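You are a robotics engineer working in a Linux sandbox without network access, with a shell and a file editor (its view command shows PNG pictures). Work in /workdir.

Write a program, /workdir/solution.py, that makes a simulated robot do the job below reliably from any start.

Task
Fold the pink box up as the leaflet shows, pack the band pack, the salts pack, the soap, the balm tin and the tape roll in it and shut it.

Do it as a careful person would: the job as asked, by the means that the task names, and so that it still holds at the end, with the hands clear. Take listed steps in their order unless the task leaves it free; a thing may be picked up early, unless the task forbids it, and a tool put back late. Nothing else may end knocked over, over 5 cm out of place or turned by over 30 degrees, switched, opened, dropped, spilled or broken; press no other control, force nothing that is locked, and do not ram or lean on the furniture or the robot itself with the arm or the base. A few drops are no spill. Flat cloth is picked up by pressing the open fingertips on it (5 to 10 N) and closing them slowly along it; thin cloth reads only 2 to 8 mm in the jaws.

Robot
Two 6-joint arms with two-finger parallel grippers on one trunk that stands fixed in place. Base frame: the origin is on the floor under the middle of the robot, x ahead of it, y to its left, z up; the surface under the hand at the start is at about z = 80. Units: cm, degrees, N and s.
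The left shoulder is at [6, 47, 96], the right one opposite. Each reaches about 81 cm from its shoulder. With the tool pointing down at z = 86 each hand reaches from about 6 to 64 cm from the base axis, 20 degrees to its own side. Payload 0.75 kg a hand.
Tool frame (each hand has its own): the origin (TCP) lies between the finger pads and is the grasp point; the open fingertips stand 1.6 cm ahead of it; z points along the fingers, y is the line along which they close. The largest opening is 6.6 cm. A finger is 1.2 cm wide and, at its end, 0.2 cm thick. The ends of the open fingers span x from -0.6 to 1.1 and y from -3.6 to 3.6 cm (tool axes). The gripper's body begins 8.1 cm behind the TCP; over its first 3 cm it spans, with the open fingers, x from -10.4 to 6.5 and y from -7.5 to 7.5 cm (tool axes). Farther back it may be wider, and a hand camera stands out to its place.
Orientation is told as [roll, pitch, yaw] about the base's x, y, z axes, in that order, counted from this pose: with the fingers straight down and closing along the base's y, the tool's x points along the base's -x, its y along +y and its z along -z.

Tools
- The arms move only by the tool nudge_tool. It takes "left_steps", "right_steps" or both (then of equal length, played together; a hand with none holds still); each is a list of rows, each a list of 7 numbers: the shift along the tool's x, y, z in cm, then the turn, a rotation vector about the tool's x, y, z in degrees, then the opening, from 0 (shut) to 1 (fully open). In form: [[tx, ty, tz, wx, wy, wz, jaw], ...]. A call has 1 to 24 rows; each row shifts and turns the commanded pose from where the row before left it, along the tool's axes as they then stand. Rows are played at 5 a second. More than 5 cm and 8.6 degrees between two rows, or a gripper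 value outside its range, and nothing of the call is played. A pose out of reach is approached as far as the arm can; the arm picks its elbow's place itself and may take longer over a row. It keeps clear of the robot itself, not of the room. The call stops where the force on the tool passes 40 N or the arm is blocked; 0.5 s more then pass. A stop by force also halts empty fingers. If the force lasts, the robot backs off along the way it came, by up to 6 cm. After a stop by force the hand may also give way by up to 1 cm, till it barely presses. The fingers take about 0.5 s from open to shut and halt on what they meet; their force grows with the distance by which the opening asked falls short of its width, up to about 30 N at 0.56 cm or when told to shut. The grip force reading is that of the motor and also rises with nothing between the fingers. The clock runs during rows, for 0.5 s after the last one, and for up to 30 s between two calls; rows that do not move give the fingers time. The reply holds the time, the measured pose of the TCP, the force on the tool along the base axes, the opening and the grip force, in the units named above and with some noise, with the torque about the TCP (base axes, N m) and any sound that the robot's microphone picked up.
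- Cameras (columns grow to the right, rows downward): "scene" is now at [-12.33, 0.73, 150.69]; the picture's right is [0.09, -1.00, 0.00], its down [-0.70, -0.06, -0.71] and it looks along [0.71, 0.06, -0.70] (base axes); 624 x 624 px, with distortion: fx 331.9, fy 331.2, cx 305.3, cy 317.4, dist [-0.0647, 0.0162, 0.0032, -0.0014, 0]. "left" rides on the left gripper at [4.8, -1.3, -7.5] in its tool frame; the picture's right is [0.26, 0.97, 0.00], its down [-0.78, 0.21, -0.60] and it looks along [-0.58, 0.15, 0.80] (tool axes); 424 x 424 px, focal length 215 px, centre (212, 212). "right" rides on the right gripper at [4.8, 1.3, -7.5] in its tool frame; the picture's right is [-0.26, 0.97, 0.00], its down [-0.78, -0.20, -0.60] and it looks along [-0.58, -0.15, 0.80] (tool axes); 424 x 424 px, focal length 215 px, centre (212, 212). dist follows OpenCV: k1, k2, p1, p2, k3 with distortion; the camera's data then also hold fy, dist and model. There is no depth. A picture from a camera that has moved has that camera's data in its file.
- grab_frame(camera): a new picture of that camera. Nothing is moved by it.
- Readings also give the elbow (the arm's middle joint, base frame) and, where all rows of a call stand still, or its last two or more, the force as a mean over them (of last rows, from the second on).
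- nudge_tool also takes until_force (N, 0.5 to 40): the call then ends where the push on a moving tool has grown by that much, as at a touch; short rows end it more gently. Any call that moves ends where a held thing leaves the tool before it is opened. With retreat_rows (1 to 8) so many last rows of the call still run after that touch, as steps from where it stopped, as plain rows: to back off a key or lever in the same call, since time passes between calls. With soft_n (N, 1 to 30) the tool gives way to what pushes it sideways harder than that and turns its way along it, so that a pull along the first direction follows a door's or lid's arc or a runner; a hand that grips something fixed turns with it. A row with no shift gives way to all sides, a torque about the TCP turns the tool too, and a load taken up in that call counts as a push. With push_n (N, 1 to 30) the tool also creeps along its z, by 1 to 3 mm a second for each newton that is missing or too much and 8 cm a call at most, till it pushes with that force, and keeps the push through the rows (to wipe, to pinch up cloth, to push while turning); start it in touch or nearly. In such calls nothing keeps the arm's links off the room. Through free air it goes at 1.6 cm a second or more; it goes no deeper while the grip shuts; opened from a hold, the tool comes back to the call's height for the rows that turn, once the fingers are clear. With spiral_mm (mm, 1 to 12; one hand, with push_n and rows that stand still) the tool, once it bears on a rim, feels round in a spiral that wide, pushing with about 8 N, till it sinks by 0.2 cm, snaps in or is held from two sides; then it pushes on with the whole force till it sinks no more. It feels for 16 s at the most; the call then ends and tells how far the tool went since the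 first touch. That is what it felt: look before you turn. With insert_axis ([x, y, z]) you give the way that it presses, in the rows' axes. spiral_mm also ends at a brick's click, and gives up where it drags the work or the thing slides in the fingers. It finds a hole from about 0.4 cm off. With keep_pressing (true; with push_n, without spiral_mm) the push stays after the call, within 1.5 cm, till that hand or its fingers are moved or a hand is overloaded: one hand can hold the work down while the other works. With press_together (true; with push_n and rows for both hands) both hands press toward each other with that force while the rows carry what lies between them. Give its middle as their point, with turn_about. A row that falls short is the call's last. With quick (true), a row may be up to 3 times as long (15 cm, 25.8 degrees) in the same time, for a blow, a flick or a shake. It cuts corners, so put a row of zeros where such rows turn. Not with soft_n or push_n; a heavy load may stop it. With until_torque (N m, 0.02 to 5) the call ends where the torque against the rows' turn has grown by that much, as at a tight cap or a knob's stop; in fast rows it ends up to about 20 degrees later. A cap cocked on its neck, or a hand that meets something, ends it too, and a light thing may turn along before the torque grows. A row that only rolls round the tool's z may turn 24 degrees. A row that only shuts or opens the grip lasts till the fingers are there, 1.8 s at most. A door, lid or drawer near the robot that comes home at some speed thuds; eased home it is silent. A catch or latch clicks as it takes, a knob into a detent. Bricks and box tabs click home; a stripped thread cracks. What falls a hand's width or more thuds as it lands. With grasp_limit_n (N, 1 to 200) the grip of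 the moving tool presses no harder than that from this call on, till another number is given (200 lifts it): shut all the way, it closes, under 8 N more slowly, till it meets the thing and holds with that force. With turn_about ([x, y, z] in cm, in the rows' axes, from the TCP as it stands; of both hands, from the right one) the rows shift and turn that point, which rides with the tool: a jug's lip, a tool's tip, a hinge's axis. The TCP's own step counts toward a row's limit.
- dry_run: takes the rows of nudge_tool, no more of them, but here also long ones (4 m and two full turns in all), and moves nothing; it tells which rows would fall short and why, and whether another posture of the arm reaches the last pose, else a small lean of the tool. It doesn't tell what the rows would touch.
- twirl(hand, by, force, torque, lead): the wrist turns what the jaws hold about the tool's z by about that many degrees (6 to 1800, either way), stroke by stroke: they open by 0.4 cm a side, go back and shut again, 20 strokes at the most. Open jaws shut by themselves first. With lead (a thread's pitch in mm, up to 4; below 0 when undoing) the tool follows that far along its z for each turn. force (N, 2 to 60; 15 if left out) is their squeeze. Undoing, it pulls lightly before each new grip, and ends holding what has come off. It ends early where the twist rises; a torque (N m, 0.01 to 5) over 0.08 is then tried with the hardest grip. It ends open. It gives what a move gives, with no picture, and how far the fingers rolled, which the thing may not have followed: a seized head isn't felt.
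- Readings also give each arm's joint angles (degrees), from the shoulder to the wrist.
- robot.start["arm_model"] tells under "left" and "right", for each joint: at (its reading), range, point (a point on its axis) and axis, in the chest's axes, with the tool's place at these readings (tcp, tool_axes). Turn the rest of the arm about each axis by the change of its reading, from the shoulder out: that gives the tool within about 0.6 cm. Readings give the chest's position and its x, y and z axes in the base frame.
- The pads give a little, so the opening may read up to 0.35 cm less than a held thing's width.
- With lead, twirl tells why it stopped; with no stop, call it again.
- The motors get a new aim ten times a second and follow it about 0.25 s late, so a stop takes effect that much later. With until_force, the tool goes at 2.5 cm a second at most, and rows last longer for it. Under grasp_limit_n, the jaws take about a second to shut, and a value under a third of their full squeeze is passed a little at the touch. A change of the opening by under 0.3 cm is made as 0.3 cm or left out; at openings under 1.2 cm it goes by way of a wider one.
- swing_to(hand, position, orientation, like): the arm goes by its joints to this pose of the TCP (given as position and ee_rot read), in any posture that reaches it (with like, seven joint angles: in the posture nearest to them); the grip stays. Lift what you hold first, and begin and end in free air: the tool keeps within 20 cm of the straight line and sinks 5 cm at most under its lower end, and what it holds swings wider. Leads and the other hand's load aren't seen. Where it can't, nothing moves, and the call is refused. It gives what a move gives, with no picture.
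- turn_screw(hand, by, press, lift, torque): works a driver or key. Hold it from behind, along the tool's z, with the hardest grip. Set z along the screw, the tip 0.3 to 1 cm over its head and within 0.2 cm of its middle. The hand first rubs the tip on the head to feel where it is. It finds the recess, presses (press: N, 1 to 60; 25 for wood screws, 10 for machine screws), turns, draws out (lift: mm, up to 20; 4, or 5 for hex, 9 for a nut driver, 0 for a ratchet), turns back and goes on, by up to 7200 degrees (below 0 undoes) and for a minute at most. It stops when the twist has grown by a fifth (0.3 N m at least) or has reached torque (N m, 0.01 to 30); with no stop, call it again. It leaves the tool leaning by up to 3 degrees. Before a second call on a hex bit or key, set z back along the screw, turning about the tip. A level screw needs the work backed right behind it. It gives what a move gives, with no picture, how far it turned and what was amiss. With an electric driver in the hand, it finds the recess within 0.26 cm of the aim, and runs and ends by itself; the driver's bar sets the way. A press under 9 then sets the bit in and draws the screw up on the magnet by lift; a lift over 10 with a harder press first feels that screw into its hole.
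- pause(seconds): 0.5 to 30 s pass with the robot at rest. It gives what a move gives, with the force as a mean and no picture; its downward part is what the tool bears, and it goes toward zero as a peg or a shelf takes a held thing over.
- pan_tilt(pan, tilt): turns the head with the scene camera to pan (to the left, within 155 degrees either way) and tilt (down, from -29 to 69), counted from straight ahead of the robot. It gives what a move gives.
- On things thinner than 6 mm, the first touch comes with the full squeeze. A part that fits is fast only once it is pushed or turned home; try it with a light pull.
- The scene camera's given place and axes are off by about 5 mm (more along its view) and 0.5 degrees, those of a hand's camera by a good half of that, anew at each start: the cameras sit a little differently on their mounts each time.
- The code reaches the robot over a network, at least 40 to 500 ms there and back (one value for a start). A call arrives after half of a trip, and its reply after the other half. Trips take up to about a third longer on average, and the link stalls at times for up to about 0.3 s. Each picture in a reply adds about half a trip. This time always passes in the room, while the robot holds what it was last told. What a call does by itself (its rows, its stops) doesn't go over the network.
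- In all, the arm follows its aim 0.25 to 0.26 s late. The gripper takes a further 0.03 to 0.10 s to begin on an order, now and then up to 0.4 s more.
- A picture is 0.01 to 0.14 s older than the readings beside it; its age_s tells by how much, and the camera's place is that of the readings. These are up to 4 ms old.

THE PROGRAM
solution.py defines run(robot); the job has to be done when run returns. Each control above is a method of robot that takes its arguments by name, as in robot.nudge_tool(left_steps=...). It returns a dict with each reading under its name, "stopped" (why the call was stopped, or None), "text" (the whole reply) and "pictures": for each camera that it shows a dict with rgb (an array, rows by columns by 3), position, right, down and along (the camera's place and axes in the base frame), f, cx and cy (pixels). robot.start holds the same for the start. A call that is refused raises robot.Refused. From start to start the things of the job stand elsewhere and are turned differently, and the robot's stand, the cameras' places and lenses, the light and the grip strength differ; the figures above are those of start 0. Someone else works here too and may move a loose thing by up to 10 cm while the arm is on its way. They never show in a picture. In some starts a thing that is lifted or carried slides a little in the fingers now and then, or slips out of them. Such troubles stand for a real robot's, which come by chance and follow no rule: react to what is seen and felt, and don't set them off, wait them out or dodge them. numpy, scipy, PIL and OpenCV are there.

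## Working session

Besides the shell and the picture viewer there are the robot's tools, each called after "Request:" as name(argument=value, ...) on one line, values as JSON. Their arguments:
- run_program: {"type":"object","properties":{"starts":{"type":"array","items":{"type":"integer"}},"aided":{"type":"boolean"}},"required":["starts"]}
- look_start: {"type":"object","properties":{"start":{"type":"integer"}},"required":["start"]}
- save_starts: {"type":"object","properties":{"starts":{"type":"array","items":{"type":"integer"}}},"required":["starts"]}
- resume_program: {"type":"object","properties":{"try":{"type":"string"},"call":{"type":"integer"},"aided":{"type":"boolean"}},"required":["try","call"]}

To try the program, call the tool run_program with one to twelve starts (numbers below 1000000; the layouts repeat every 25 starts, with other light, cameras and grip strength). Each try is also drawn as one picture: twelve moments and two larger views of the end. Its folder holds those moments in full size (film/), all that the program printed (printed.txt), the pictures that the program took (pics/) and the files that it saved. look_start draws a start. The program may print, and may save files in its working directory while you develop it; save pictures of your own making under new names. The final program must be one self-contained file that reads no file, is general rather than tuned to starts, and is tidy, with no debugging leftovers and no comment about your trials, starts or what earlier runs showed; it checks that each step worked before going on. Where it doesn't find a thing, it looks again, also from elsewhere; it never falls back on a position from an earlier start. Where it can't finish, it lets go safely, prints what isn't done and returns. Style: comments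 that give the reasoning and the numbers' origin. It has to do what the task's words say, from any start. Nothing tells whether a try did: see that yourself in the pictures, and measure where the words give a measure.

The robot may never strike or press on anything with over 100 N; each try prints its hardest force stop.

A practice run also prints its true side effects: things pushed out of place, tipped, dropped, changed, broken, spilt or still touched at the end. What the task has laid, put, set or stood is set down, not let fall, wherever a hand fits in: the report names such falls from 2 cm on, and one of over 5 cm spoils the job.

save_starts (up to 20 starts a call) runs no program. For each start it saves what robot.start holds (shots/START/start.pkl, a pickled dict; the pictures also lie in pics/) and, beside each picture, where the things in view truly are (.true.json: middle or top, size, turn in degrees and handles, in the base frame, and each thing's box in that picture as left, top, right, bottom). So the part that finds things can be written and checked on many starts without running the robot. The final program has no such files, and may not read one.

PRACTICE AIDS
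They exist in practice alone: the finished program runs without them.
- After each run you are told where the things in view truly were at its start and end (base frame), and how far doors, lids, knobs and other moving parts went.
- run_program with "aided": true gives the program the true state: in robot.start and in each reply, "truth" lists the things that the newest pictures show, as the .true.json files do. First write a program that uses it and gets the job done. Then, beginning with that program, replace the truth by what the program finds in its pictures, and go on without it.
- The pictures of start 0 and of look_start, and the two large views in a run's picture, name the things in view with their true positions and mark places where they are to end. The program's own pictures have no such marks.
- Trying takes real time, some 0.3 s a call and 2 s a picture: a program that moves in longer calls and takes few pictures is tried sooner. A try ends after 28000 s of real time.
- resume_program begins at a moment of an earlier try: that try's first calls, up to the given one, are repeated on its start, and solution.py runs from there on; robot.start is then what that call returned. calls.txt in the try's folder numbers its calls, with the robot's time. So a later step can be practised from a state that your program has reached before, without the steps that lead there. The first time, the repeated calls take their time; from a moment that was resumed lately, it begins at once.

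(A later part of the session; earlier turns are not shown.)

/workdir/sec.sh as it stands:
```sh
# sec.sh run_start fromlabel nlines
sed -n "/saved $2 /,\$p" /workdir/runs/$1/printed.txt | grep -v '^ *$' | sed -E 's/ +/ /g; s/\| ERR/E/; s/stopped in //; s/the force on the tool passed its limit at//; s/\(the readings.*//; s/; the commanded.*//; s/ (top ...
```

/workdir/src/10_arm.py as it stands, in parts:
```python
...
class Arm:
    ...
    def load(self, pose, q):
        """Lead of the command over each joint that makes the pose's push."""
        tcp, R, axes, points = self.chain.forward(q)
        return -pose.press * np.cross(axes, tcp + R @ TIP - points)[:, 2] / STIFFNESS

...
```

```bash
cd /workdir && for d in runs/079_start*; do s=$(basename $d); echo "== $s"; sh sec.sh $s front 22 | awk '/saved roll/{exit} {print}' | grep -E 'wall up|half over|straddled| 240|front=.. side' | head -5 | cut -c1-135; done
```

```text
== 079_start104
look 379 l s284/311 h48/59 box [39.4 22.1] 0.3 ([-0.2 -0.1]) front=36 side+=90 side-=93 E frontE+=-11
 wall up err [ 0.4 -0.2 -0.5] w2.9/2.8 gf 1.4 F [ -5 -16 11] [39.9, 22.8] frontE-=97 backE+=73 top=99 front=76 frontE+=89
 half over err [ 0.4 -0.1 0.8] w2.9/2.8 gf 4.0 F [ -7 -18 22] [39.9, 22.8] frontE-=97 backE+=73 top=97 front=77 frontE+=90
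 straddled err [ 0. -0. 0.5] w5.1/5.1 gf 1.9 F [ 0 0 15] [39.9, 22.9] frontE-=96 frontE+=89 inner=14 front=78 backE+=73
 240 err [ 0.1 -0.1 0. ] w3.9/4.0 gf 0.1 F [ 4 -4 15] [39.5, 22.2] frontE+=90 frontE-=90 front=89 inner=60 top=97 backE+=73
== 079_start106
look 315 l s265/280 h46/66 box [39.7 22.9] 0.8 ([0. 0.1]) front=48 side+=84 side-=89 E frontE+=-10
 wall up err [ 0.4 0.1 -0.4] w2.8/2.8 gf 2.0 F [ -8 -19 5] [39.7, 22.9] frontE-=89 front=85 side+=91 frontE+=107
 half over err [0.3 0. 0.6] w2.9/2.8 gf 3.2 F [ -6 -16 19] [39.7, 22.9] frontE-=90 front=86 side+=90 inner=12 frontE+=90
 straddled err [-0.2 -0.1 -0.3] w5.0/5.1 gf 0.0 F [ 2 -3 6] [39.7, 22.9] frontE-=93 frontE+=90 top=97 front=87 side+=90 inner=15 side-=
 240 err [-0.2 -0.2 -0. ] w3.8/4.0 gf 4.1 F [ 7 -5 15] [39.7, 22.5] frontE-=90 frontE+=90 side+=90 front=89 top=98 inner=57 side-=92
== 079_start107
look 407 l s271/283 h40/54 box [39.8 24.7] 1.3 ([0.2 0.2]) front=38 side+=84 side-=90 E frontE+=-9 front=-8 top=13
 wall up err [ 0. -0.2 -0. ] w2.8/2.8 gf 0.4 F [ -9 -20 3] [39.6, 24.5] frontE-=90 side+=88 front=90 frontE+=97
 half over err [ 0. -0. 0.6] w2.9/2.8 gf 3.8 F [ 4 1 13] [39.6, 24.6] frontE-=90 side+=90 top=99 front=90 frontE+=92
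 straddled err [-0.1 -0. -0. ] w5.1/5.1 gf 0.2 F [ 4 -2 5] [39.6, 24.7] frontE-=90 frontE+=90 side+=91 top=99 front=90
 240 err [-0.2 0.1 -0.1] w4.1/4.0 gf 2.6 F [ 4 -4 7] [39.6, 24.4] frontE+=90 frontE-=90 side+=91 top=98 front=90 inner=46
== 079_start108
look 333 l s270/288 h52/69 box [40.1 22.8] 1.6 ([0.3 0. ]) front=41 side+=91 side-=85 E front=-6 top=11 frontE-=-7 frontE+=-7
 wall up err [ 0.6 -0.4 -1. ] w2.9/2.8 gf 2.6 F [-12 -27 5] [39.9, 23.1] frontE-=90 front=90 side-=90 frontE+=90
 half over err [ 0.5 -0.3 -0.3] w2.9/2.8 gf 3.8 F [ -1 -11 18] [39.9, 23.1] frontE-=90 top=98 front=90 side-=90 frontE+=90
 straddled err [ 0.1 -0. -0.3] w5.1/5.1 gf 0.0 F [ 2 -2 5] [39.9, 23.3] frontE-=90 frontE+=90 top=99 front=90 side-=90 inner=11
 240 err [ 0.1 -0.1 -0. ] w3.9/4.0 gf 0.2 F [ 5 -4 10] [39.9, 23.2] frontE+=90 frontE-=90 side-=90 front=90 top=99 inner=57
== 079_start109
look 351 l s273/283 h43/55 box [39. 21.7] 1.2 ([0.2 0.2]) front=43 side+=92 side-=88 E frontE+=-10
 wall up err [ 0. -0.3 -0.3] w2.9/2.8 gf 2.3 F [ -8 -19 4] [38.9, 21.6] frontE-=93 front=90 frontE+=90
 half over err [ 0.1 -0.2 0.2] w2.8/2.8 gf 1.5 F [-2 -6 10] [38.9, 21.7] frontE-=90 top=98 front=90 side-=90 frontE+=90
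 straddled err [-0.1 -0. -0.2] w5.1/5.1 gf 0.1 F [ 3 -2 5] [38.9, 21.8] frontE-=90 frontE+=90 top=99 front=90 side-=90
 240 err [-0. -0.1 -0. ] w3.9/4.0 gf 1.5 F [ 3 -2 8] [39.0, 21.5] frontE+=90 frontE-=90 top=99 front=90 inner=53 side-=90
== 079_start110
look 354 l s284/306 h51/63 box [39.5 22.5] 1.7 ([0.1 0.2]) front=37 side+=88 side-=86 E frontE+=-8 top=10
 wall up err [ 0.2 -0.3 -0.7] w2.9/2.8 gf 3.6 F [ -8 -24 15] [39.5, 22.4] frontE-=122 side+=91 front=91 side-=92 frontE+=92
 half over err [ 0.2 -0.2 0.7] w2.9/2.8 gf 7.1 F [ -6 -18 24] [39.5, 22.4] frontE-=122 side+=91 front=91 side-=92 frontE+=92
 straddled err [0. 0.2 0.5] w5.1/5.1 gf 0.3 F [ 5 -4 17] [39.6, 22.6] frontE-=122 frontE+=91 side+=91 front=90 side-=92
 240 err [0. 0. 0.] w3.7/4.0 gf 0.0 F [-1 1 5] [40.4, 22.2] frontE-=121 frontE+=90 side+=91 front=90 side-=92
== 079_start112
look 337 l s274/285 h54/70 box [39.5 21.7] -0.4 ([0.1 0.5]) front=44 side+=82 side-=88 E
 wall up err [ 0.1 -0.2 -0.7] w2.9/2.8 gf 8.9 F [ -9 -23 12] [39.5, 21.3] frontE-=92 side+=92 front=91 side-=91 frontE+=132
 half over err [ 0.1 -0. 0.7] w2.9/2.8 gf 6.2 F [ -6 -21 24] [39.5, 21.4] frontE-=93 side+=92 front=91 side-=91 frontE+=132
 straddled err [-0.1 -0.2 0.7] w5.2/5.1 gf 2.0 F [ 3 -2 20] [39.6, 21.6] frontE-=91 frontE+=131 side+=92 front=90 side-=91
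 240 err [0. 0. 0.] w3.8/4.0 gf 0.0 F [-1 1 4] [40.4, 21.2] frontE-=90 frontE+=130 side+=92 front=89 side-=91
== 079_start113
look 416 l s306/322 h60/73 box [39.7 23.9] 1.4 ([0.5 0.1]) front=43 side+=88 side-=86 E frontE+=-6
 wall up err [ 0.3 -0.4 -1.6] w2.9/2.8 gf 5.8 F [ -9 -24 7] [39.1, 24.2] frontE-=112 side+=91 front=91 side-=92 frontE+=97
 half over err [ 0.2 -0.3 -0.2] w2.9/2.8 gf 7.3 F [ 2 -6 20] [39.1, 24.2] frontE-=111 side+=91 front=90 side-=92 frontE+=90
 straddled err [ 0.1 -0. 0.4] w5.1/5.1 gf 0.9 F [ 4 -4 17] [39.2, 24.3] frontE-=111 frontE+=90 side+=91 front=90 side-=92
 240 err [0. 0. 0.] w3.8/4.0 gf 0.0 F [-6 4 3] [39.9, 23.8] frontE-=109 frontE+=90 side+=91 front=90 side-=92
== 079_start118
look 335 l s287/319 h44/59 box [39.5 22.1] -0.1 ([-0.2 -0.2]) front=35 side+=84 side-=87 E 
 wall up err [ 0.5 0.1 -0.5] w2.8/2.8 gf 2.4 F [ -8 -21 7] [39.9, 22.7] frontE-=119 side+=91 side-=92 front=89 frontE+=90
 half over err [0.6 0. 0.8] w2.8/2.8 gf 3.8 F [ -2 -12 21] [39.9, 22.7] frontE-=118 side+=91 side-=92 front=89 frontE+=90
 straddled err [-0.2 -0.2 0.6] w5.2/5.1 gf 1.9 F [ 4 -2 20] [39.9, 22.8] frontE-=118 frontE+=90 side+=91 side-=92 front=89
 240 err [0. 0. 0.] w3.6/4.0 gf 0.0 F [0 0 5] [40.6, 22.2] frontE-=117 frontE+=90 side+=91 side-=92 front=88
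== 079_start121
look 390 l s296/311 h53/70 box [39.9 22.6] 1.1 ([ 0.1 -0.1]) front=43 side+=86 side-=89 E frontE+=-10
 wall up err [-0. -0.2 -0.1] w2.9/2.8 gf 1.2 F [ -8 -18 5] [39.9, 22.7] frontE-=94 top=77 front=91 frontE+=96
 half over err [ 0. -0.2 0.5] w2.7/2.8 gf 5.9 F [ -3 -11 15] [39.9, 22.7] frontE-=92 side+=90 top=98 front=91 frontE+=92
 straddled err [-0.3 -0. -0.3] w5.1/5.1 gf 0.1 F [ 2 -2 5] [39.9, 23.0] frontE-=90 frontE+=90 side+=90 top=99 front=90
 240 err [-0.2 -0. -0.1] w3.9/4.0 gf 2.2 F [ 4 -3 10] [39.9, 22.6] frontE+=90 frontE-=90 side+=90 inner=50 front=90 top=99
== 079_start123
look 572 l s288/293 h53/61 box [39.5 22.9] 1.7 ([ 0.3 -0.1]) front=46 side+=91 side-=86 E frontE+=-12
 wall up err [ 0.3 -0.1 -0.6] w2.8/2.8 gf 2.4 F [-11 -25 10] [39.2, 23.1] frontE-=94 front=91 side-=90 frontE+=93
 half over err [ 0.3 -0.1 0.2] w2.9/2.8 gf 5.5 F [ 0 -5 19] [39.2, 23.2] frontE-=90 top=99 front=90 side-=90 inner=12 frontE+=90
 straddled err [ 0.1 -0.1 -0. ] w5.1/5.1 gf 0.0 F [3 0 3] [39.3, 23.2] frontE-=90 frontE+=90 top=99 front=90 side-=90 inner=14
 240 err [0. 0.1 0.1] w4.0/4.0 gf 1.4 F [-1 0 10] [39.4, 23.0] frontE-=90 frontE+=90 front=90 top=99 side-=90 inner=50
== 079_start124
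look 354 l s270/280 h47/62 box [39.8 22.5] 1.6 ([ 0.1 -0.1]) front=46 side+=92 side-=90 E frontE-=-8 frontE+=-10
 wall up err [ 0.3 0.1 -0.3] w2.9/2.8 gf 2.0 F [ -9 -22 4] [39.7, 22.7] frontE-=90 top=82 front=90 frontE+=90
 half over err [ 0.3 0.2 -0.2] w2.8/2.8 gf 6.8 F [ 1 -2 11] [39.7, 22.9] frontE-=90 top=99 front=90 inner=27 frontE+=90
 straddled err [-0.1 -0.3 -0.1] w5.0/5.1 gf 0.0 F [ 3 -3 4] [39.7, 22.9] frontE-=90 frontE+=90 top=99 front=90 inner=32
 240 err [-0.1 -0.1 -0. ] w4.0/4.0 gf 1.1 F [ 1 -1 10] [39.9, 22.6] frontE-=90 frontE+=90 front=90 top=98 inner=51
```

```bash
cd /workdir && sh sec.sh 081_start111 roll 40; echo ......; sh sec.sh 081_start111 be+ 400 | grep -A14 -m1 'wing+=20'
```

```text
look 378 l s285/310 h74/82 box [39.8 21.6] 0.5 ([-0.2 -0.5]) back ear+=73 E
 ear err [-0.5 -0.4 -0.2] w2.6/2.7 gf 0.0 F [ 7 -3 12] [40.3, 20.7] backE+=149
look 387 l s283/304 h71/81 box [41.5 19.9] -6.3 ([-0.2 -0.5]) back ear+=87 E
== saved be+ call 387 t 788.2
look 390 l s185/207 h61/70 box [41.5 19.9] -6.5 ([-0.2 -0.5]) E
look 398 l s180/211 h58/70 box [40. 21.7] 0.0 ([-0.1 -0.5]) E
look 401 l s280/305 h86/90 box [39.9 21.7] 0.6 ([-0.2 -0.5]) wing+=2 E 
 pinch tilt -2.7 slid 0.69 spare -0.06 dz 0.08 err [-0.1 -0.6 -0. ] w5.6/6.6 gf 10.0 F [ 9 2 20] [40.3, 22.2] 
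 stroke 0>56 press 24/15 err [-1. -0.7 -0.4] w3.6/4.9 gf 0.1 F [ 6 -3 0] [39.9, 22.1] 
look 411 l s270/303 h78/84 box [39.7 21.6] 0.6 ([-0.2 -0.5]) wing+=1 E 
 pinch tilt -3.3 slid 0.83 spare -0.22 dz 0.14 err [ 0.2 -0.2 -0.1] w5.4/6.6 gf 9.6 F [ 4 2 20] [40.1, 22.2] 
 stroke 0>63 press 25/15 err [-0.7 -0.5 -0.7] w3.4/4.5 gf 0.1 F [-4 0 19] [39.8, 22.0] 
look 421 l s281/304 h75/77 box [39.6 21.6] -0.2 ([-0.2 -0.5]) wing+=0 E 
 pinch tilt -2.9 slid 0.54 spare -0.16 dz 0.08 err [ 0.2 -0.3 -0. ] w5.5/6.6 gf 9.7 F [ 0 1 23] [40.2, 22.2] 
 stroke 0>63 press 26/15 err [-0.6 -0.6 -0.7] w3.3/4.6 gf 0.0 F [-1 2 17] [40.1, 22.0] 
look 431 l s278/304 h77/78 box [39.8 21.5] -0.6 ([-0.3 -0.5]) wing+=-0 E 
 pinch tilt -3.6 slid 1.30 spare -1.15 dz 0.15 err [ 0.2 -0.2 -0.1] w4.5/6.6 gf 7.2 F [ 3 1 18] [40.0, 22.1] 
 stroke 0>63 press 26/15 err [-0.6 -0.4 -0.7] w2.4/3.6 gf 0.0 F [-3 0 17] [39.9, 21.9] 
look 441 l s277/305 h74/77 box [39.6 21.4] -0.4 ([-0.3 -0.5]) wing+=0 E 
 pinch tilt -2.2 slid 0.55 spare 0.10 dz 0.06 err [-0.1 -0.2 -0. ] w5.7/6.6 gf 9.7 F [ 8 1 21] [40.2, 22.0] 
 stroke 0>56 press 26/15 err [-0.8 -0.5 -0.4] w3.8/5.0 gf 0.1 F [ 6 -1 -2] [39.9, 21.9] 
look 451 l s284/307 h78/80 box [39.6 21.3] -1.0 ([-0.3 -0.6]) wing+=0 E 
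 pinch tilt -2.7 slid 1.07 spare -0.73 dz 0.12 err [-0.1 -0.3 -0.1] w4.9/6.6 gf 9.4 F [ 2 -1 18] [39.9, 21.9] 
 stroke 0>56 press 26/15 err [-1. -0.5 -0.5] w2.9/4.2 gf 0.1 F [ 7 -2 0] [39.5, 21.7] 
look 461 l s284/304 h70/76 box [39.3 21.2] -0.7 ([-0.2 -0.5]) wing+=-0 E 
 pinch tilt -3.3 slid 1.36 spare -1.15 dz 0.16 err [ 0.3 -0.2 -0.1] w4.5/6.6 gf 8.5 F [13 -1 16] [39.5, 21.8] 
 stroke 0>63 press 26/15 err [-0.8 -0.5 -0.7] w2.3/3.6 gf 0.1 F [-3 1 16] [39.0, 21.6] 
look 471 l s295/306 h73/77 box [38.9 21.1] -1.3 ([-0.2 -0.6]) wing+=-1 E 
 pinch tilt -2.9 slid 1.02 spare -0.73 dz 0.08 err [ 0.1 -0. -0.1] w4.9/6.6 gf 9.4 F [ 5 0 18] [39.1, 21.7] 
 stroke 0>63 press 26/15 err [-0.8 -0.5 -0.7] w2.7/4.0 gf 0.0 F [-2 1 17] [38.7, 21.4] 
look 481 l s293/306 h74/78 box [38.5 20.9] -1.8 ([-0.2 -0.6]) wing+=-0 E 
 pinch tilt -3.6 slid 1.36 spare -1.18 dz 0.13 err [ 0.3 0.1 -0.1] w4.5/6.6 gf 7.3 F [ 8 2 17] [38.6, 21.5] 
 stroke 0>63 press 26/15 err [-0.7 -0.5 -0.7] w2.4/3.6 gf 0.0 F [-2 0 15] [38.3, 21.1] 
look 491 l s288/307 h74/77 box [38.1 20.6] -2.4 ([-0.2 -0.5]) wing+=-1 E 
 pinch tilt -2.2 slid 0.59 spare -0.06 dz -0.01 err [-0. -0.4 -0. ] w5.6/6.6 gf 9.2 F [ 0 0 21] [38.6, 21.3] 
 stroke 0>56 press 26/15 err [-0.7 -0.6 -0.4] w3.6/4.9 gf 0.1 F [ 7 -2 -1] [38.5, 21.2] 
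look 501 l s285/307 h80/81 box [38.3 20.6] -2.8 ([-0.2 -0.6]) wing+=0 E 
 pinch tilt -2.7 slid 0.82 spare -0.29 dz 0.08 err [ 0.1 0.1 -0.1] w5.3/6.6 gf 9.3 F [ 9 1 24] [38.8, 21.3] 
 stroke 0>56 press 26/15 err [-0.6 -0.4 -0.4] w3.6/4.6 gf 0.0 F [ 7 -2 -2] [38.5, 21.0] 
......
look 1030 l s288/314 h73/80 box [42.6 20.3] -4.1 ([-0.4 -0.7]) wing+=20 E 
 pinch tilt 1.0 slid 0.02 spare 0.30 dz -0.10 err [-0.3 -0.2 -0.1] w6.4/6.6 gf 9.3 F [ 8 -3 26] [43.0, 21.0] wing+=18 backE+=85
 stroke 20>153 press 17/15 err [ 0.6 -0.6 0.6] w2.4/0.8 gf 9.3 F [13 1 35] [42.5, 20.6] backE+=85
look 1039 l s293/315 h81/85 box [41.9 20.3] -3.7 ([-0.4 -0.7]) wing+=17 E 
 pinch tilt 1.0 slid 0.03 spare 0.18 dz -0.08 err [-0.3 -0.2 -0.1] w6.2/6.6 gf 9.7 F [ 8 -2 26] [42.3, 21.0] backE+=85
 stroke 17>94 press 17/15 err [-0.2 -0.5 -0.5] w3.7/4.3 gf 0.0 F [ 1 1 15] [41.7, 20.7] backE+=85
look 1049 l s288/313 h77/82 box [41.2 20.4] -2.6 ([-0.3 -0.6]) wing+=17 E 
 pinch tilt 1.0 slid 0.05 spare 0.34 dz -0.14 err [-0.3 0.1 -0.1] w6.4/6.6 gf 10.0 F [ 2 -1 31] [41.5, 21.0] backE+=85
 stroke 17>94 press 17/15 err [-0.1 -0.4 -0.4] w3.9/4.5 gf 0.0 F [-1 0 16] [41.1, 20.7] backE+=85
look 1059 l s284/314 h82/87 box [40.2 20.6] -2.9 ([-0.3 -0.6]) wing+=17 E 
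 pinch tilt 1.0 slid -0.03 spare 0.12 dz -0.09 err [-0.3 -0.2 -0.1] w6.2/6.6 gf 10.0 F [ 7 -2 27] [40.5, 21.2] backE+=85
 stroke 17>94 press 17/15 err [-0.2 -0.3 -0.6] w3.4/4.2 gf 0.2 F [ 1 0 14] [39.8, 20.9] backE+=85
look 1069 l s291/313 h80/85 box [39.2 20.6] -1.4 ([-0.3 -0.7]) wing+=16 E 
 pinch tilt 1.0 slid 0.02 spare 0.18 dz -0.08 err [-0.4 -0.2 -0.1] w6.2/6.6 gf 10.0 F [ 1 -2 27] [39.5, 21.3] wing+=18 backE+=85
 stroke 16>93 press 17/15 err [-0.2 -0.3 -0.4] w3.7/4.3 gf 0.0 F [ 0 -1 17] [39.0, 21.1] wing+=18 backE+=85
```

```bash
cd /workdir && sh sec.sh 081_start118 wing- 90 | cut -c1-130 | sed -n '1,8p;28,75p'
```

```text
look 596 l s185/214 h62/78 box [47.9 21.8] -0.5 ([-0.4 -0.2]) E top=-10 inner=11
look 604 l s162/194 h80/93 box [40.5 22.1] -0.6 ([-0.3 -0.2]) E top=-10 inner=10
 seen band pack [ 34.19 -13.21 80.19] 11 err [-0.2 0.3 -0.4] w6.6/6.6 gf 0.1 F [-8 4 -3] [40.8, 22.3]
 seen salts pack [ 34.92 -20.65 80.16] 5 err [-0.2 0.3 -0.4] w6.6/6.6 gf 0.1 F [-8 4 -3] [40.8, 22.3]
 seen soap [ 35.76 -27.81 80.43] 9 err [-0.2 0.3 -0.4] w6.6/6.6 gf 0.1 F [-8 4 -3] [40.8, 22.3]
 seen balm tin [ 44.28 -15.41 80.38] 0 err [-0.2 0.3 -0.4] w6.6/6.6 gf 0.1 F [-8 4 -3] [40.8, 22.3]
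 seen tape roll [ 45.4 -23.96 80.3 ] -8 err [-0.2 0.3 -0.4] w6.6/6.6 gf 0.1 F [-8 4 -3] [40.8, 22.3]
 found band pack [ 34.05 -13.2 80.2 ] 10 m0.04 side -169 lean 0 err [0.9 0.6 1. ] w6.4/6.6 gf 0.1 F [1 1 4] [40.8, 22.3] backE+=95
 packed True [-5.18 -2.52 0.07] err [-0.1 -0. 0.1] w6.6/6.6 gf 0.0 F [-4 3 -2] [40.8, 22.3] backE-=90 backE+=95
 found soap [ 35.66 -27.7 80.31] 9 m0.03 side -171 lean 0 err [0.4 0.8 0.2] w6.6/6.6 gf 0.0 F [3 0 4] [40.8, 22.3] backE-=90 backE
 around err [0. 0.3 0. ] w5.4/5.4 gf 0.0 F [ 9 5 -5] [40.8, 22.3] backE-=90 backE+=95
 gripped err [0.8 0.6 0.5] w3.5/0.0 gf 8.0 F [-7 -4 3] [40.8, 22.3] backE-=90 backE+=95
 down err [0.6 1. 0.7] w3.5/0.0 gf 8.3 F [-12 -19 0] [40.8, 22.3] backE-=90 backE+=95
 found soap [36.08 2. 79.96] 69 m0.08 side 70 lean 0 err [ 0.2 0.6 -0.9] w6.6/6.6 gf 0.1 F [ 2 -2 4] [40.8, 22.3] backE-=90
 around err [ 0.2 0. -0.2] w5.5/5.4 gf 0.1 F [-6 10 1] [40.8, 22.3] backE-=90
 gripped err [-0.4 0.6 -0.6] w3.6/0.0 gf 4.6 F [ 8 -12 0] [40.8, 22.3] backE-=90
look 715 l s244/283 h54/75 box [40.5 22.2] -0.5 ([-0.3 -0.1]) E top=-10 backE-=7 inner=11
 down err [-0.1 0.4 -0.4] w3.6/0.0 gf 5.1 F [1 0 4] [40.8, 22.3] backE+=95 backE-=90
 packed True [4.38 3.19 0.13] err [-0.3 0.1 -0.3] w6.6/6.6 gf 0.0 F [1 0 2] [40.8, 22.3] backE+=94 backE-=90 wing+=98
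 found balm tin [ 44.28 -15.33 80.29] 1 m0.02 side -140 lean 0 err [0.7 0.5 1. ] w6.6/6.6 gf 0.1 F [1 0 4] [40.8, 22.3] backE-=90 
 around err [-0.2 0.5 0.2] w6.3/6.2 gf 0.1 F [1 0 3] [40.8, 22.3] backE-=90 backE+=94
 gripped err [0.5 0.6 0.8] w4.2/0.0 gf 6.6 F [8 6 1] [40.8, 22.3] backE-=90 backE+=94
 STOP 734 row 6 (right hand): the held thing left the tool
Trying to pack the goods: the right arm was stopped on its way.
 sync r
 seen band pack [36.84 25.89 79.95] -1 err [ 0.1 0.2 -0.8] w6.6/6.6 gf 0.1 F [ 1 -1 5] [40.8, 22.3] backE-=90 backE+=94 wing+=98
 seen salts pack [35.62 19.96 80.06] -2 err [ 0.1 0.2 -0.8] w6.6/6.6 gf 0.1 F [ 1 -1 5] [40.8, 22.3] backE-=90 backE+=94 wing+=98
 seen soap [45.1 25.5 80.18] -1 err [ 0.1 0.2 -0.8] w6.6/6.6 gf 0.1 F [ 1 -1 5] [40.8, 22.3] backE-=90 backE+=94 wing+=98
 seen balm tin [ 44.85 -16.31 80.35] 1 err [ 0.1 0.2 -0.8] w6.6/6.6 gf 0.1 F [ 1 -1 5] [40.8, 22.3] backE-=90 backE+=94 wing+=98
 seen tape roll [ 45.41 -23.95 80.3 ] -8 err [ 0.1 0.2 -0.8] w6.6/6.6 gf 0.1 F [ 1 -1 5] [40.8, 22.3] backE-=90 backE+=94 wing+=98
 found balm tin [ 44.77 -16.24 80.3 ] -1 m0.02 side -142 lean 0 err [-0.2 -0.1 -0.3] w6.6/6.6 gf 0.1 F [-2 -1 3] [40.8, 22.3] back
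 around err [ 0.1 0. -0.2] w6.3/6.2 gf 0.0 F [2 3 4] [40.8, 22.3] backE-=90 backE+=94
 gripped err [ 0.2 -0.1 0.1] w4.3/0.0 gf 7.4 F [ 2 1 -1] [40.8, 22.3] backE-=90 backE+=94
 down err [0.1 0.1 0. ] w4.3/0.0 gf 7.7 F [2 2 8] [40.8, 22.3] backE-=90 backE+=94
 found balm tin [35.82 1.9 80.29] 0 m0.02 side 124 lean 0 err [-0.1 0.7 -1.6] w6.6/6.6 gf 0.0 F [ 2 -3 4] [40.8, 22.3] backE-=90
 around err [ 0.2 -0.2 0.3] w6.3/6.2 gf 0.1 F [-2 4 -4] [40.8, 22.3] backE-=90
 gripped err [-0.1 0.1 -0.5] w4.3/0.0 gf 4.7 F [ 7 -8 0] [40.8, 22.3] backE-=90
look 773 l s249/275 h42/54 box [40.5 22.2] -0.5 ([-0.3 -0.1]) E top=-10 backE-=7 inner=11
 down err [-0.2 0. -0.6] w4.3/0.0 gf 4.9 F [-2 -1 11] [40.8, 22.3] backE+=94 backE-=90
 packed True [ 0.89 -2.87 0.29] err [-0.1 0.3 -0.6] w6.6/6.6 gf 0.0 F [10 -8 0] [40.8, 22.0] backE+=94 backE-=90
 found tape roll [ 45.33 -23.73 80.44] -18 m0.09 side -150 lean 0 err [ 0.1 0.3 -0.1] w6.6/6.6 gf 0.0 F [2 1 4] [40.8, 22.0] backE
 around err [-0.1 0.1 0.1] w6.6/6.4 gf 0.1 F [ 9 6 -3] [40.8, 22.0] backE-=90 backE+=94
 gripped err [ 0.5 0.1 -0.1] w4.6/0.0 gf 8.3 F [-7 -4 2] [40.8, 22.0] backE-=90 backE+=94
 down err [-0.1 0.2 -0.1] w4.6/0.0 gf 8.1 F [-4 -8 10] [40.8, 22.0] backE-=90 backE+=94
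 found tape roll [35.65 1.52 80.01] 3 m0.11 side 124 lean 0 err [-0.2 0.6 -1.6] w6.6/6.6 gf 0.1 F [ 2 -2 4] [40.8, 22.0] backE-=90
 around err [ 0.1 -0.2 0.1] w6.6/6.4 gf 0.0 F [ 2 -1 -5] [40.8, 22.0] backE-=90
 gripped err [-0.4 0.6 -0.3] w4.5/0.0 gf 7.6 F [-3 6 -1] [40.8, 22.0] backE-=90
 STOP 809 row 7 (left hand): the held thing left the tool
Trying to pack the goods: the left arm was stopped on its way.
 sync l
 seen band pack [36.93 25.62 79.97] -1 err [-0.2 -0. -0.2] w6.6/6.6 gf 0.0 F [10 -5 1] [40.8, 22.0] backE-=90 backE+=94 wing+=98
 seen salts pack [35.79 19.71 80.07] -2 err [-0.2 -0. -0.2] w6.6/6.6 gf 0.0 F [10 -5 1] [40.8, 22.0] backE-=90 backE+=94 wing+=98
 seen soap [45.13 25.27 80.24] 0 err [-0.2 -0. -0.2] w6.6/6.6 gf 0.0 F [10 -5 1] [40.8, 22.0] backE-=90 backE+=94 wing+=98
 seen balm tin [41.42 19.23 80.27] -3 err [-0.2 -0. -0.2] w6.6/6.6 gf 0.0 F [10 -5 1] [40.8, 22.0] backE-=90 backE+=94 wing+=98
 seen tape roll [35.19 3.78 80.08] -0 err [-0.2 -0. -0.2] w6.6/6.6 gf 0.0 F [10 -5 1] [40.8, 22.0] backE-=90 backE+=94 wing+=98
 found tape roll [34.3 3.62 80.17] -7 m0.26 side 124 lean 0 err [-0.1 0.3 -0.4] w6.6/6.6 gf 0.0 F [ 2 -2 4] [40.8, 22.0] backE-=90
```

```bash
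cd /workdir && cat src/35_goods.py; sh sec.sh 081_start118 wing- 120 | cut -c1-110 | sed -n '76,90p'; cat shots/0/pics/*scene*.true.json 2>/dev/null | python3 -c "
import json,sys
d=json.load(sys.stdin)
for t in (d if isinstance(d,list) else d.get('things',d)):
    if 'pink' not in str(t)[:40]: print(str(t)[:260])
"
```

```text
# ---------------------------------------------------------------- the goods

COMPASS = np.array([(math.cos(a), math.sin(a)) for a in np.arange(24) * math.pi / 12])


class Good:
    """A thing to pack: its size (cm), its colour, and its place in the box's frame.

    p is the middle of its underside, and yaw the direction of its length.
    """

    def __init__(self, name, size, hues, slot, lid_only=False):
        self.name, self.size, self.hues, self.slot = name, vec(*size), hues, slot
        self.round, self.lid_only = size[0] == size[1], lid_only
        self.p, self.yaw = None, 0.0

    def held(self, p, side, lean, gap=0.0):
        """The hand on it as it lies at p. The hand leans toward side, where its camera is.

        The fingertips stay above the tray's rim, which stands 0.6 cm over its floor.
        """
        height = max(0.75, self.size[2] - 1.45) + 0.5 * sin(lean)
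        return Pose(p + height * Z, turn(Z, side - 180) @ turn(Y, -lean) @ DOWN, gap)

    def corners(self, size):
        """Points whose hull is the coloured part of the thing."""
        if self.round:
            # The tin's colour is on a label, 0.2 cm inside its rim.
            outline = COMPASS * (size[0] / 2 - 0.2 * self.lid_only)
        else:
            outline = size[:2] / 2 * np.array([(1, 1), (1, -1), (-1, -1), (-1, 1)])
        levels = [size[2]] if self.lid_only else [0.0, size[2]]
        return np.array([(*xy, z) for xy in outline for z in levels])

    def patches(self, view):
        """Outlines of the patches of its hue, at several depths of colour, as the light varies."""
        hue, saturation, value = cv2.split(cv2.cvtColor(
            cv2.GaussianBlur(view.rgb.astype(np.float32), (0, 0), 0.7), cv2.COLOR_RGB2HSV))
        depth = saturation * np.sqrt(value / np.percentile(value, 90))
        depth *= (hue > self.hues[0]) & (hue < self.hues[1])
        for level in (0.12, 0.18, 0.26, 0.35, 0.43, 0.5, 0.57):
            raw = (depth > level).astype(np.uint8)
            # The coloured fringes of edges are rubbed out, and the white print is closed over.
            mask = cv2.morphologyEx(raw, cv2.MORPH_CLOSE, disc(3 if view.arm else 1))
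            mask = cv2.morphologyEx(mask, cv2.MORPH_OPEN, disc(2 if view.arm else 1))
            for outline in cv2.findContours(mask, cv2.RETR_EXTERNAL, cv2.CHAIN_APPROX_SIMPLE)[0]:
                hull = cv2.convexHull(outline)
                if cv2.contourArea(hull) > (200 if view.arm else 40):
                    inside = cv2.fillConvexPoly(np.zeros_like(raw), hull, 1) > 0
                    # A patch at a level far below its own colour has merged with something.
                    if raw[inside].mean() > 0.55 and np.percentile(depth[inside], 80) > max(0.22, 1.15 * level):
                        yield hull[:, 0].astype(float)

    def match(self, view, outline, size, z):
        """Place and turn the thing so that it reaches as far as the patch in every direction.

        Returns the misfit in cm, the place and the yaw. Its height is free by a few mm.
        """
        extent = (outline @ COMPASS.T).max(0) + 0.4
        ray = view.rays((outline.min(0) + outline.max(0)) / 2)[0]
        if ray[2] > -0.2:
            return math.inf, None, 0.0
        middle = view.p + ray * (z + size[2] / 2 - view.p[2]) / ray[2]
        scale, corners = view.depth(middle) / view.f[0], self.corners(size)
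        span = (extent[:12] + extent[12:]).max() * scale / np.linalg.norm(size[:2])
        if not (0.4 < span < 1.8 and 15 < middle[0] < 68 and -45 < middle[1] < 60):
            return math.inf, None, 0.0

        def miss(s):
            points = corners @ turn(Z, s[3]).T + s[:3]
            return ((view.project(points) @ COMPASS.T).max(0) - extent) * scale

        def prior(s):
            return vec(0, 0, (s[2] - z) / 2, 0)

        best = (math.inf, None, 0.0)
        for yaw in (0.0,) if self.round else (0.0, 45.0, 90.0, 135.0):
            s = vec(*middle[:2], z, yaw)
            for _ in range(7):
                r = miss(s)
                J = np.array([(miss(s + e) - r) / e.sum() for e in np.diag([0.02, 0.02, 0.02, 0.5])]).T
                w = 1 / (1 + (r / 0.3) ** 2)        # a hidden corner must not pull
                s -= np.linalg.solve((J.T * w) @ J + np.diag([1e-3, 1e-3, 0.5, 1e-4]), (J.T * w) @ r + prior(s))
            misfit = np.abs(miss(s)).mean() + 0.1 * abs(s[2] - z)
            if misfit < best[0]:
                best = misfit, s[:3], wrap(s[3], 180)
        return best

    def find(self, view, within=None):
        """Look for it in a picture, on the bench and, if told so, near where it last was."""
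        found = []
        for outline in self.patches(view):
            # Bench, box floor and tray lie within 0.4 cm of each other.
            misfit, p, yaw = self.match(view, outline, self.size, TABLE + 0.3)
            if misfit < 0.4:
                away = 0.0 if self.p is None else np.linalg.norm((p - self.p)[:2])
                if within is None or away < within:
                    found.append((misfit + 0.005 * away, p, yaw))
        if found:
            self.misfit, self.p, self.yaw = min(found, key=lambda f: f[0])
        return bool(found)


def make_goods():
    """Hues are in degrees. The slots leave room for the fingers on both sides of each thing."""
    return [Good("band pack", (7.0, 4.0, 2.2), (140, 205), (-4.2, 2.9)),
            Good("salts pack", (5.6, 4.0, 2.4), (248, 310), (-5.6, -2.7)),
            Good("soap", (6.2, 3.6, 1.9), (14, 44), (4.2, 2.9)),
            Good("balm tin", (4.4, 4.4, 1.9), (42, 70), (0.8, -2.7), lid_only=True),
            Good("tape roll", (4.6, 4.6, 2.5), (205, 247), (6.5, -2.7))]


 around err [0. 0. 0.2] w6.6/6.4 gf 0.1 F [ 6 -8 -5] [40.8, 22.0] backE-=90 backE+=94
 gripped err [-0.2 0. 0. ] w3.0/0.0 gf 0.1 F [ 2 -2 -5] [40.8, 22.0] backE-=90 backE+=94
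 found tape roll [34.38 3.88 80.1 ] 14 m0.26 side 123 lean 0 err [-0.2 0.4 -0.3] w6.4/6.6 gf 0.1 F [ 0 -2 4] [
 around err [-0. 0. -0.1] w6.4/6.4 gf 0.0 F [ 0 0 -4] [40.8, 22.0] backE-=90 backE+=94
 gripped err [-0. 0.2 -0.1] w3.7/0.0 gf 0.1 F [ 8 -12 -3] [40.8, 22.0] backE-=90 backE+=94
 found tape roll [34.29 3.87 80.13] 18 m0.26 side 123 lean 0 err [ 0.1 0. -0.3] w6.4/6.6 gf 0.1 F [ 1 -3 4] [4
 around err [ 0.1 0. -0.1] w6.4/6.4 gf 0.0 F [ 7 -11 -3] [40.8, 22.0] backE-=90 backE+=94
 gripped err [ 0. -0. 0.] w3.5/0.0 gf 0.0 F [ 9 -13 -3] [40.8, 22.0] backE-=90 backE+=94
 found tape roll [34.31 3.93 80.14] 18 m0.26 side 123 lean 0 err [-0. -0.2 -0.5] w6.5/6.6 gf 0.0 F [1 0 4] [40
 around err [ 0.1 -0.1 0.3] w6.5/6.4 gf 0.1 F [ 5 -9 -4] [40.8, 22.0] backE-=90 backE+=94
 gripped err [-0.2 0.2 -0.8] w3.8/0.0 gf 0.1 F [ 2 -4 3] [40.8, 22.0] backE-=90 backE+=94
 found tape roll [34.32 3.84 80.12] 9 m0.26 side 123 lean 0 err [ 0. 0.1 -0.4] w6.3/6.6 gf 0.1 F [ 1 -2 3] [40
 around err [ 0.1 -0.1 0.2] w6.3/6.4 gf 0.1 F [ 6 -10 -4] [40.8, 22.0] backE-=90 backE+=94
 gripped err [ 0. 0.2 -0.5] w3.7/0.0 gf 0.1 F [ 1 -3 3] [40.8, 22.0] backE-=90 backE+=94
 found tape roll [34.42 3.86 80.13] 12 m0.26 side 123 lean 0 err [-0. 0.1 -0.4] w6.4/6.6 gf 0.1 F [ 1 -3 4] [4
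{'name': 'band pack', 'centre': [42.6, -4.0, 81.5], 'size': [7.0, 4.0, 2.2], 'yaw': -84.0, 'tilt': 0, 'foot_top_z': [80.4, 82.6], 'box': [323, 352, 351, 369]}
{'name': 'salts pack', 'centre': [35.2, -4.2, 81.6], 'size': [5.6, 4.0, 2.4], 'yaw': -91.0, 'tilt': 0, 'foot_top_z': [80.4, 82.8], 'box': [326, 373, 349, 394]}
{'name': 'soap', 'centre': [27.9, -4.6, 81.3], 'size': [6.2, 3.6, 1.9], 'yaw': -85.0, 'tilt': 0, 'foot_top_z': [80.4, 82.3], 'box': [325, 401, 353, 419]}
{'name': 'balm tin', 'centre': [39.6, -13.9, 81.3], 'size': [4.4, 4.4, 1.9], 'yaw': -87.0, 'tilt': 0, 'foot_top_z': [80.4, 82.3], 'box': [366, 363, 385, 382]}
{'name': 'tape roll', 'centre': [31.1, -14.4, 81.6], 'size': [4.7, 4.5, 2.5], 'yaw': -87.0, 'tilt': 0, 'foot_top_z': [80.4, 82.9], 'box': [369, 390, 391, 413]}
{'name': 'dark goods tray', 'centre': [35.4, -9.0, 80.5], 'size': [20.0, 23.0, 1.0], 'yaw': -87.0, 'tilt': 0, 'foot_top_z': [80.0, 81.0], 'box': [316, 349, 403, 432]}
{'name': 'add key', 'centre': [53.1, -10.5, 85.9], 'moves': 'slides', 'axis': [0.0, 0.0, -1.0], 'now': -0.0, 'shut_open': [0.0, 0.2], 'box': [359, 318, 365, 325]}
{'name': 'start key', 'centre': [53.1, -14.5, 85.9], 'moves': 'slides', 'axis': [0.0, 0.0, -1.0], 'now': -0.0, 'shut_open': [0.0, 0.2], 'box': [373, 319, 381, 326]}
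{'name': 'clear key', 'centre': [53.1, -18.5, 85.9], 'moves': 'slides', 'axis': [0.0, 0.0, -1.0], 'now': -0.0, 'shut_open': [0.0, 0.2], 'box': [388, 320, 396, 328]}
{'name': 'hold timer', 'centre': [52.5, -14.5, 82.9], 'size': [13.0, 7.0, 5.8], 'yaw': -90.0, 'tilt': 0, 'foot_top_z': [80.0, 85.8], 'box': [351, 316, 402, 348]}
```

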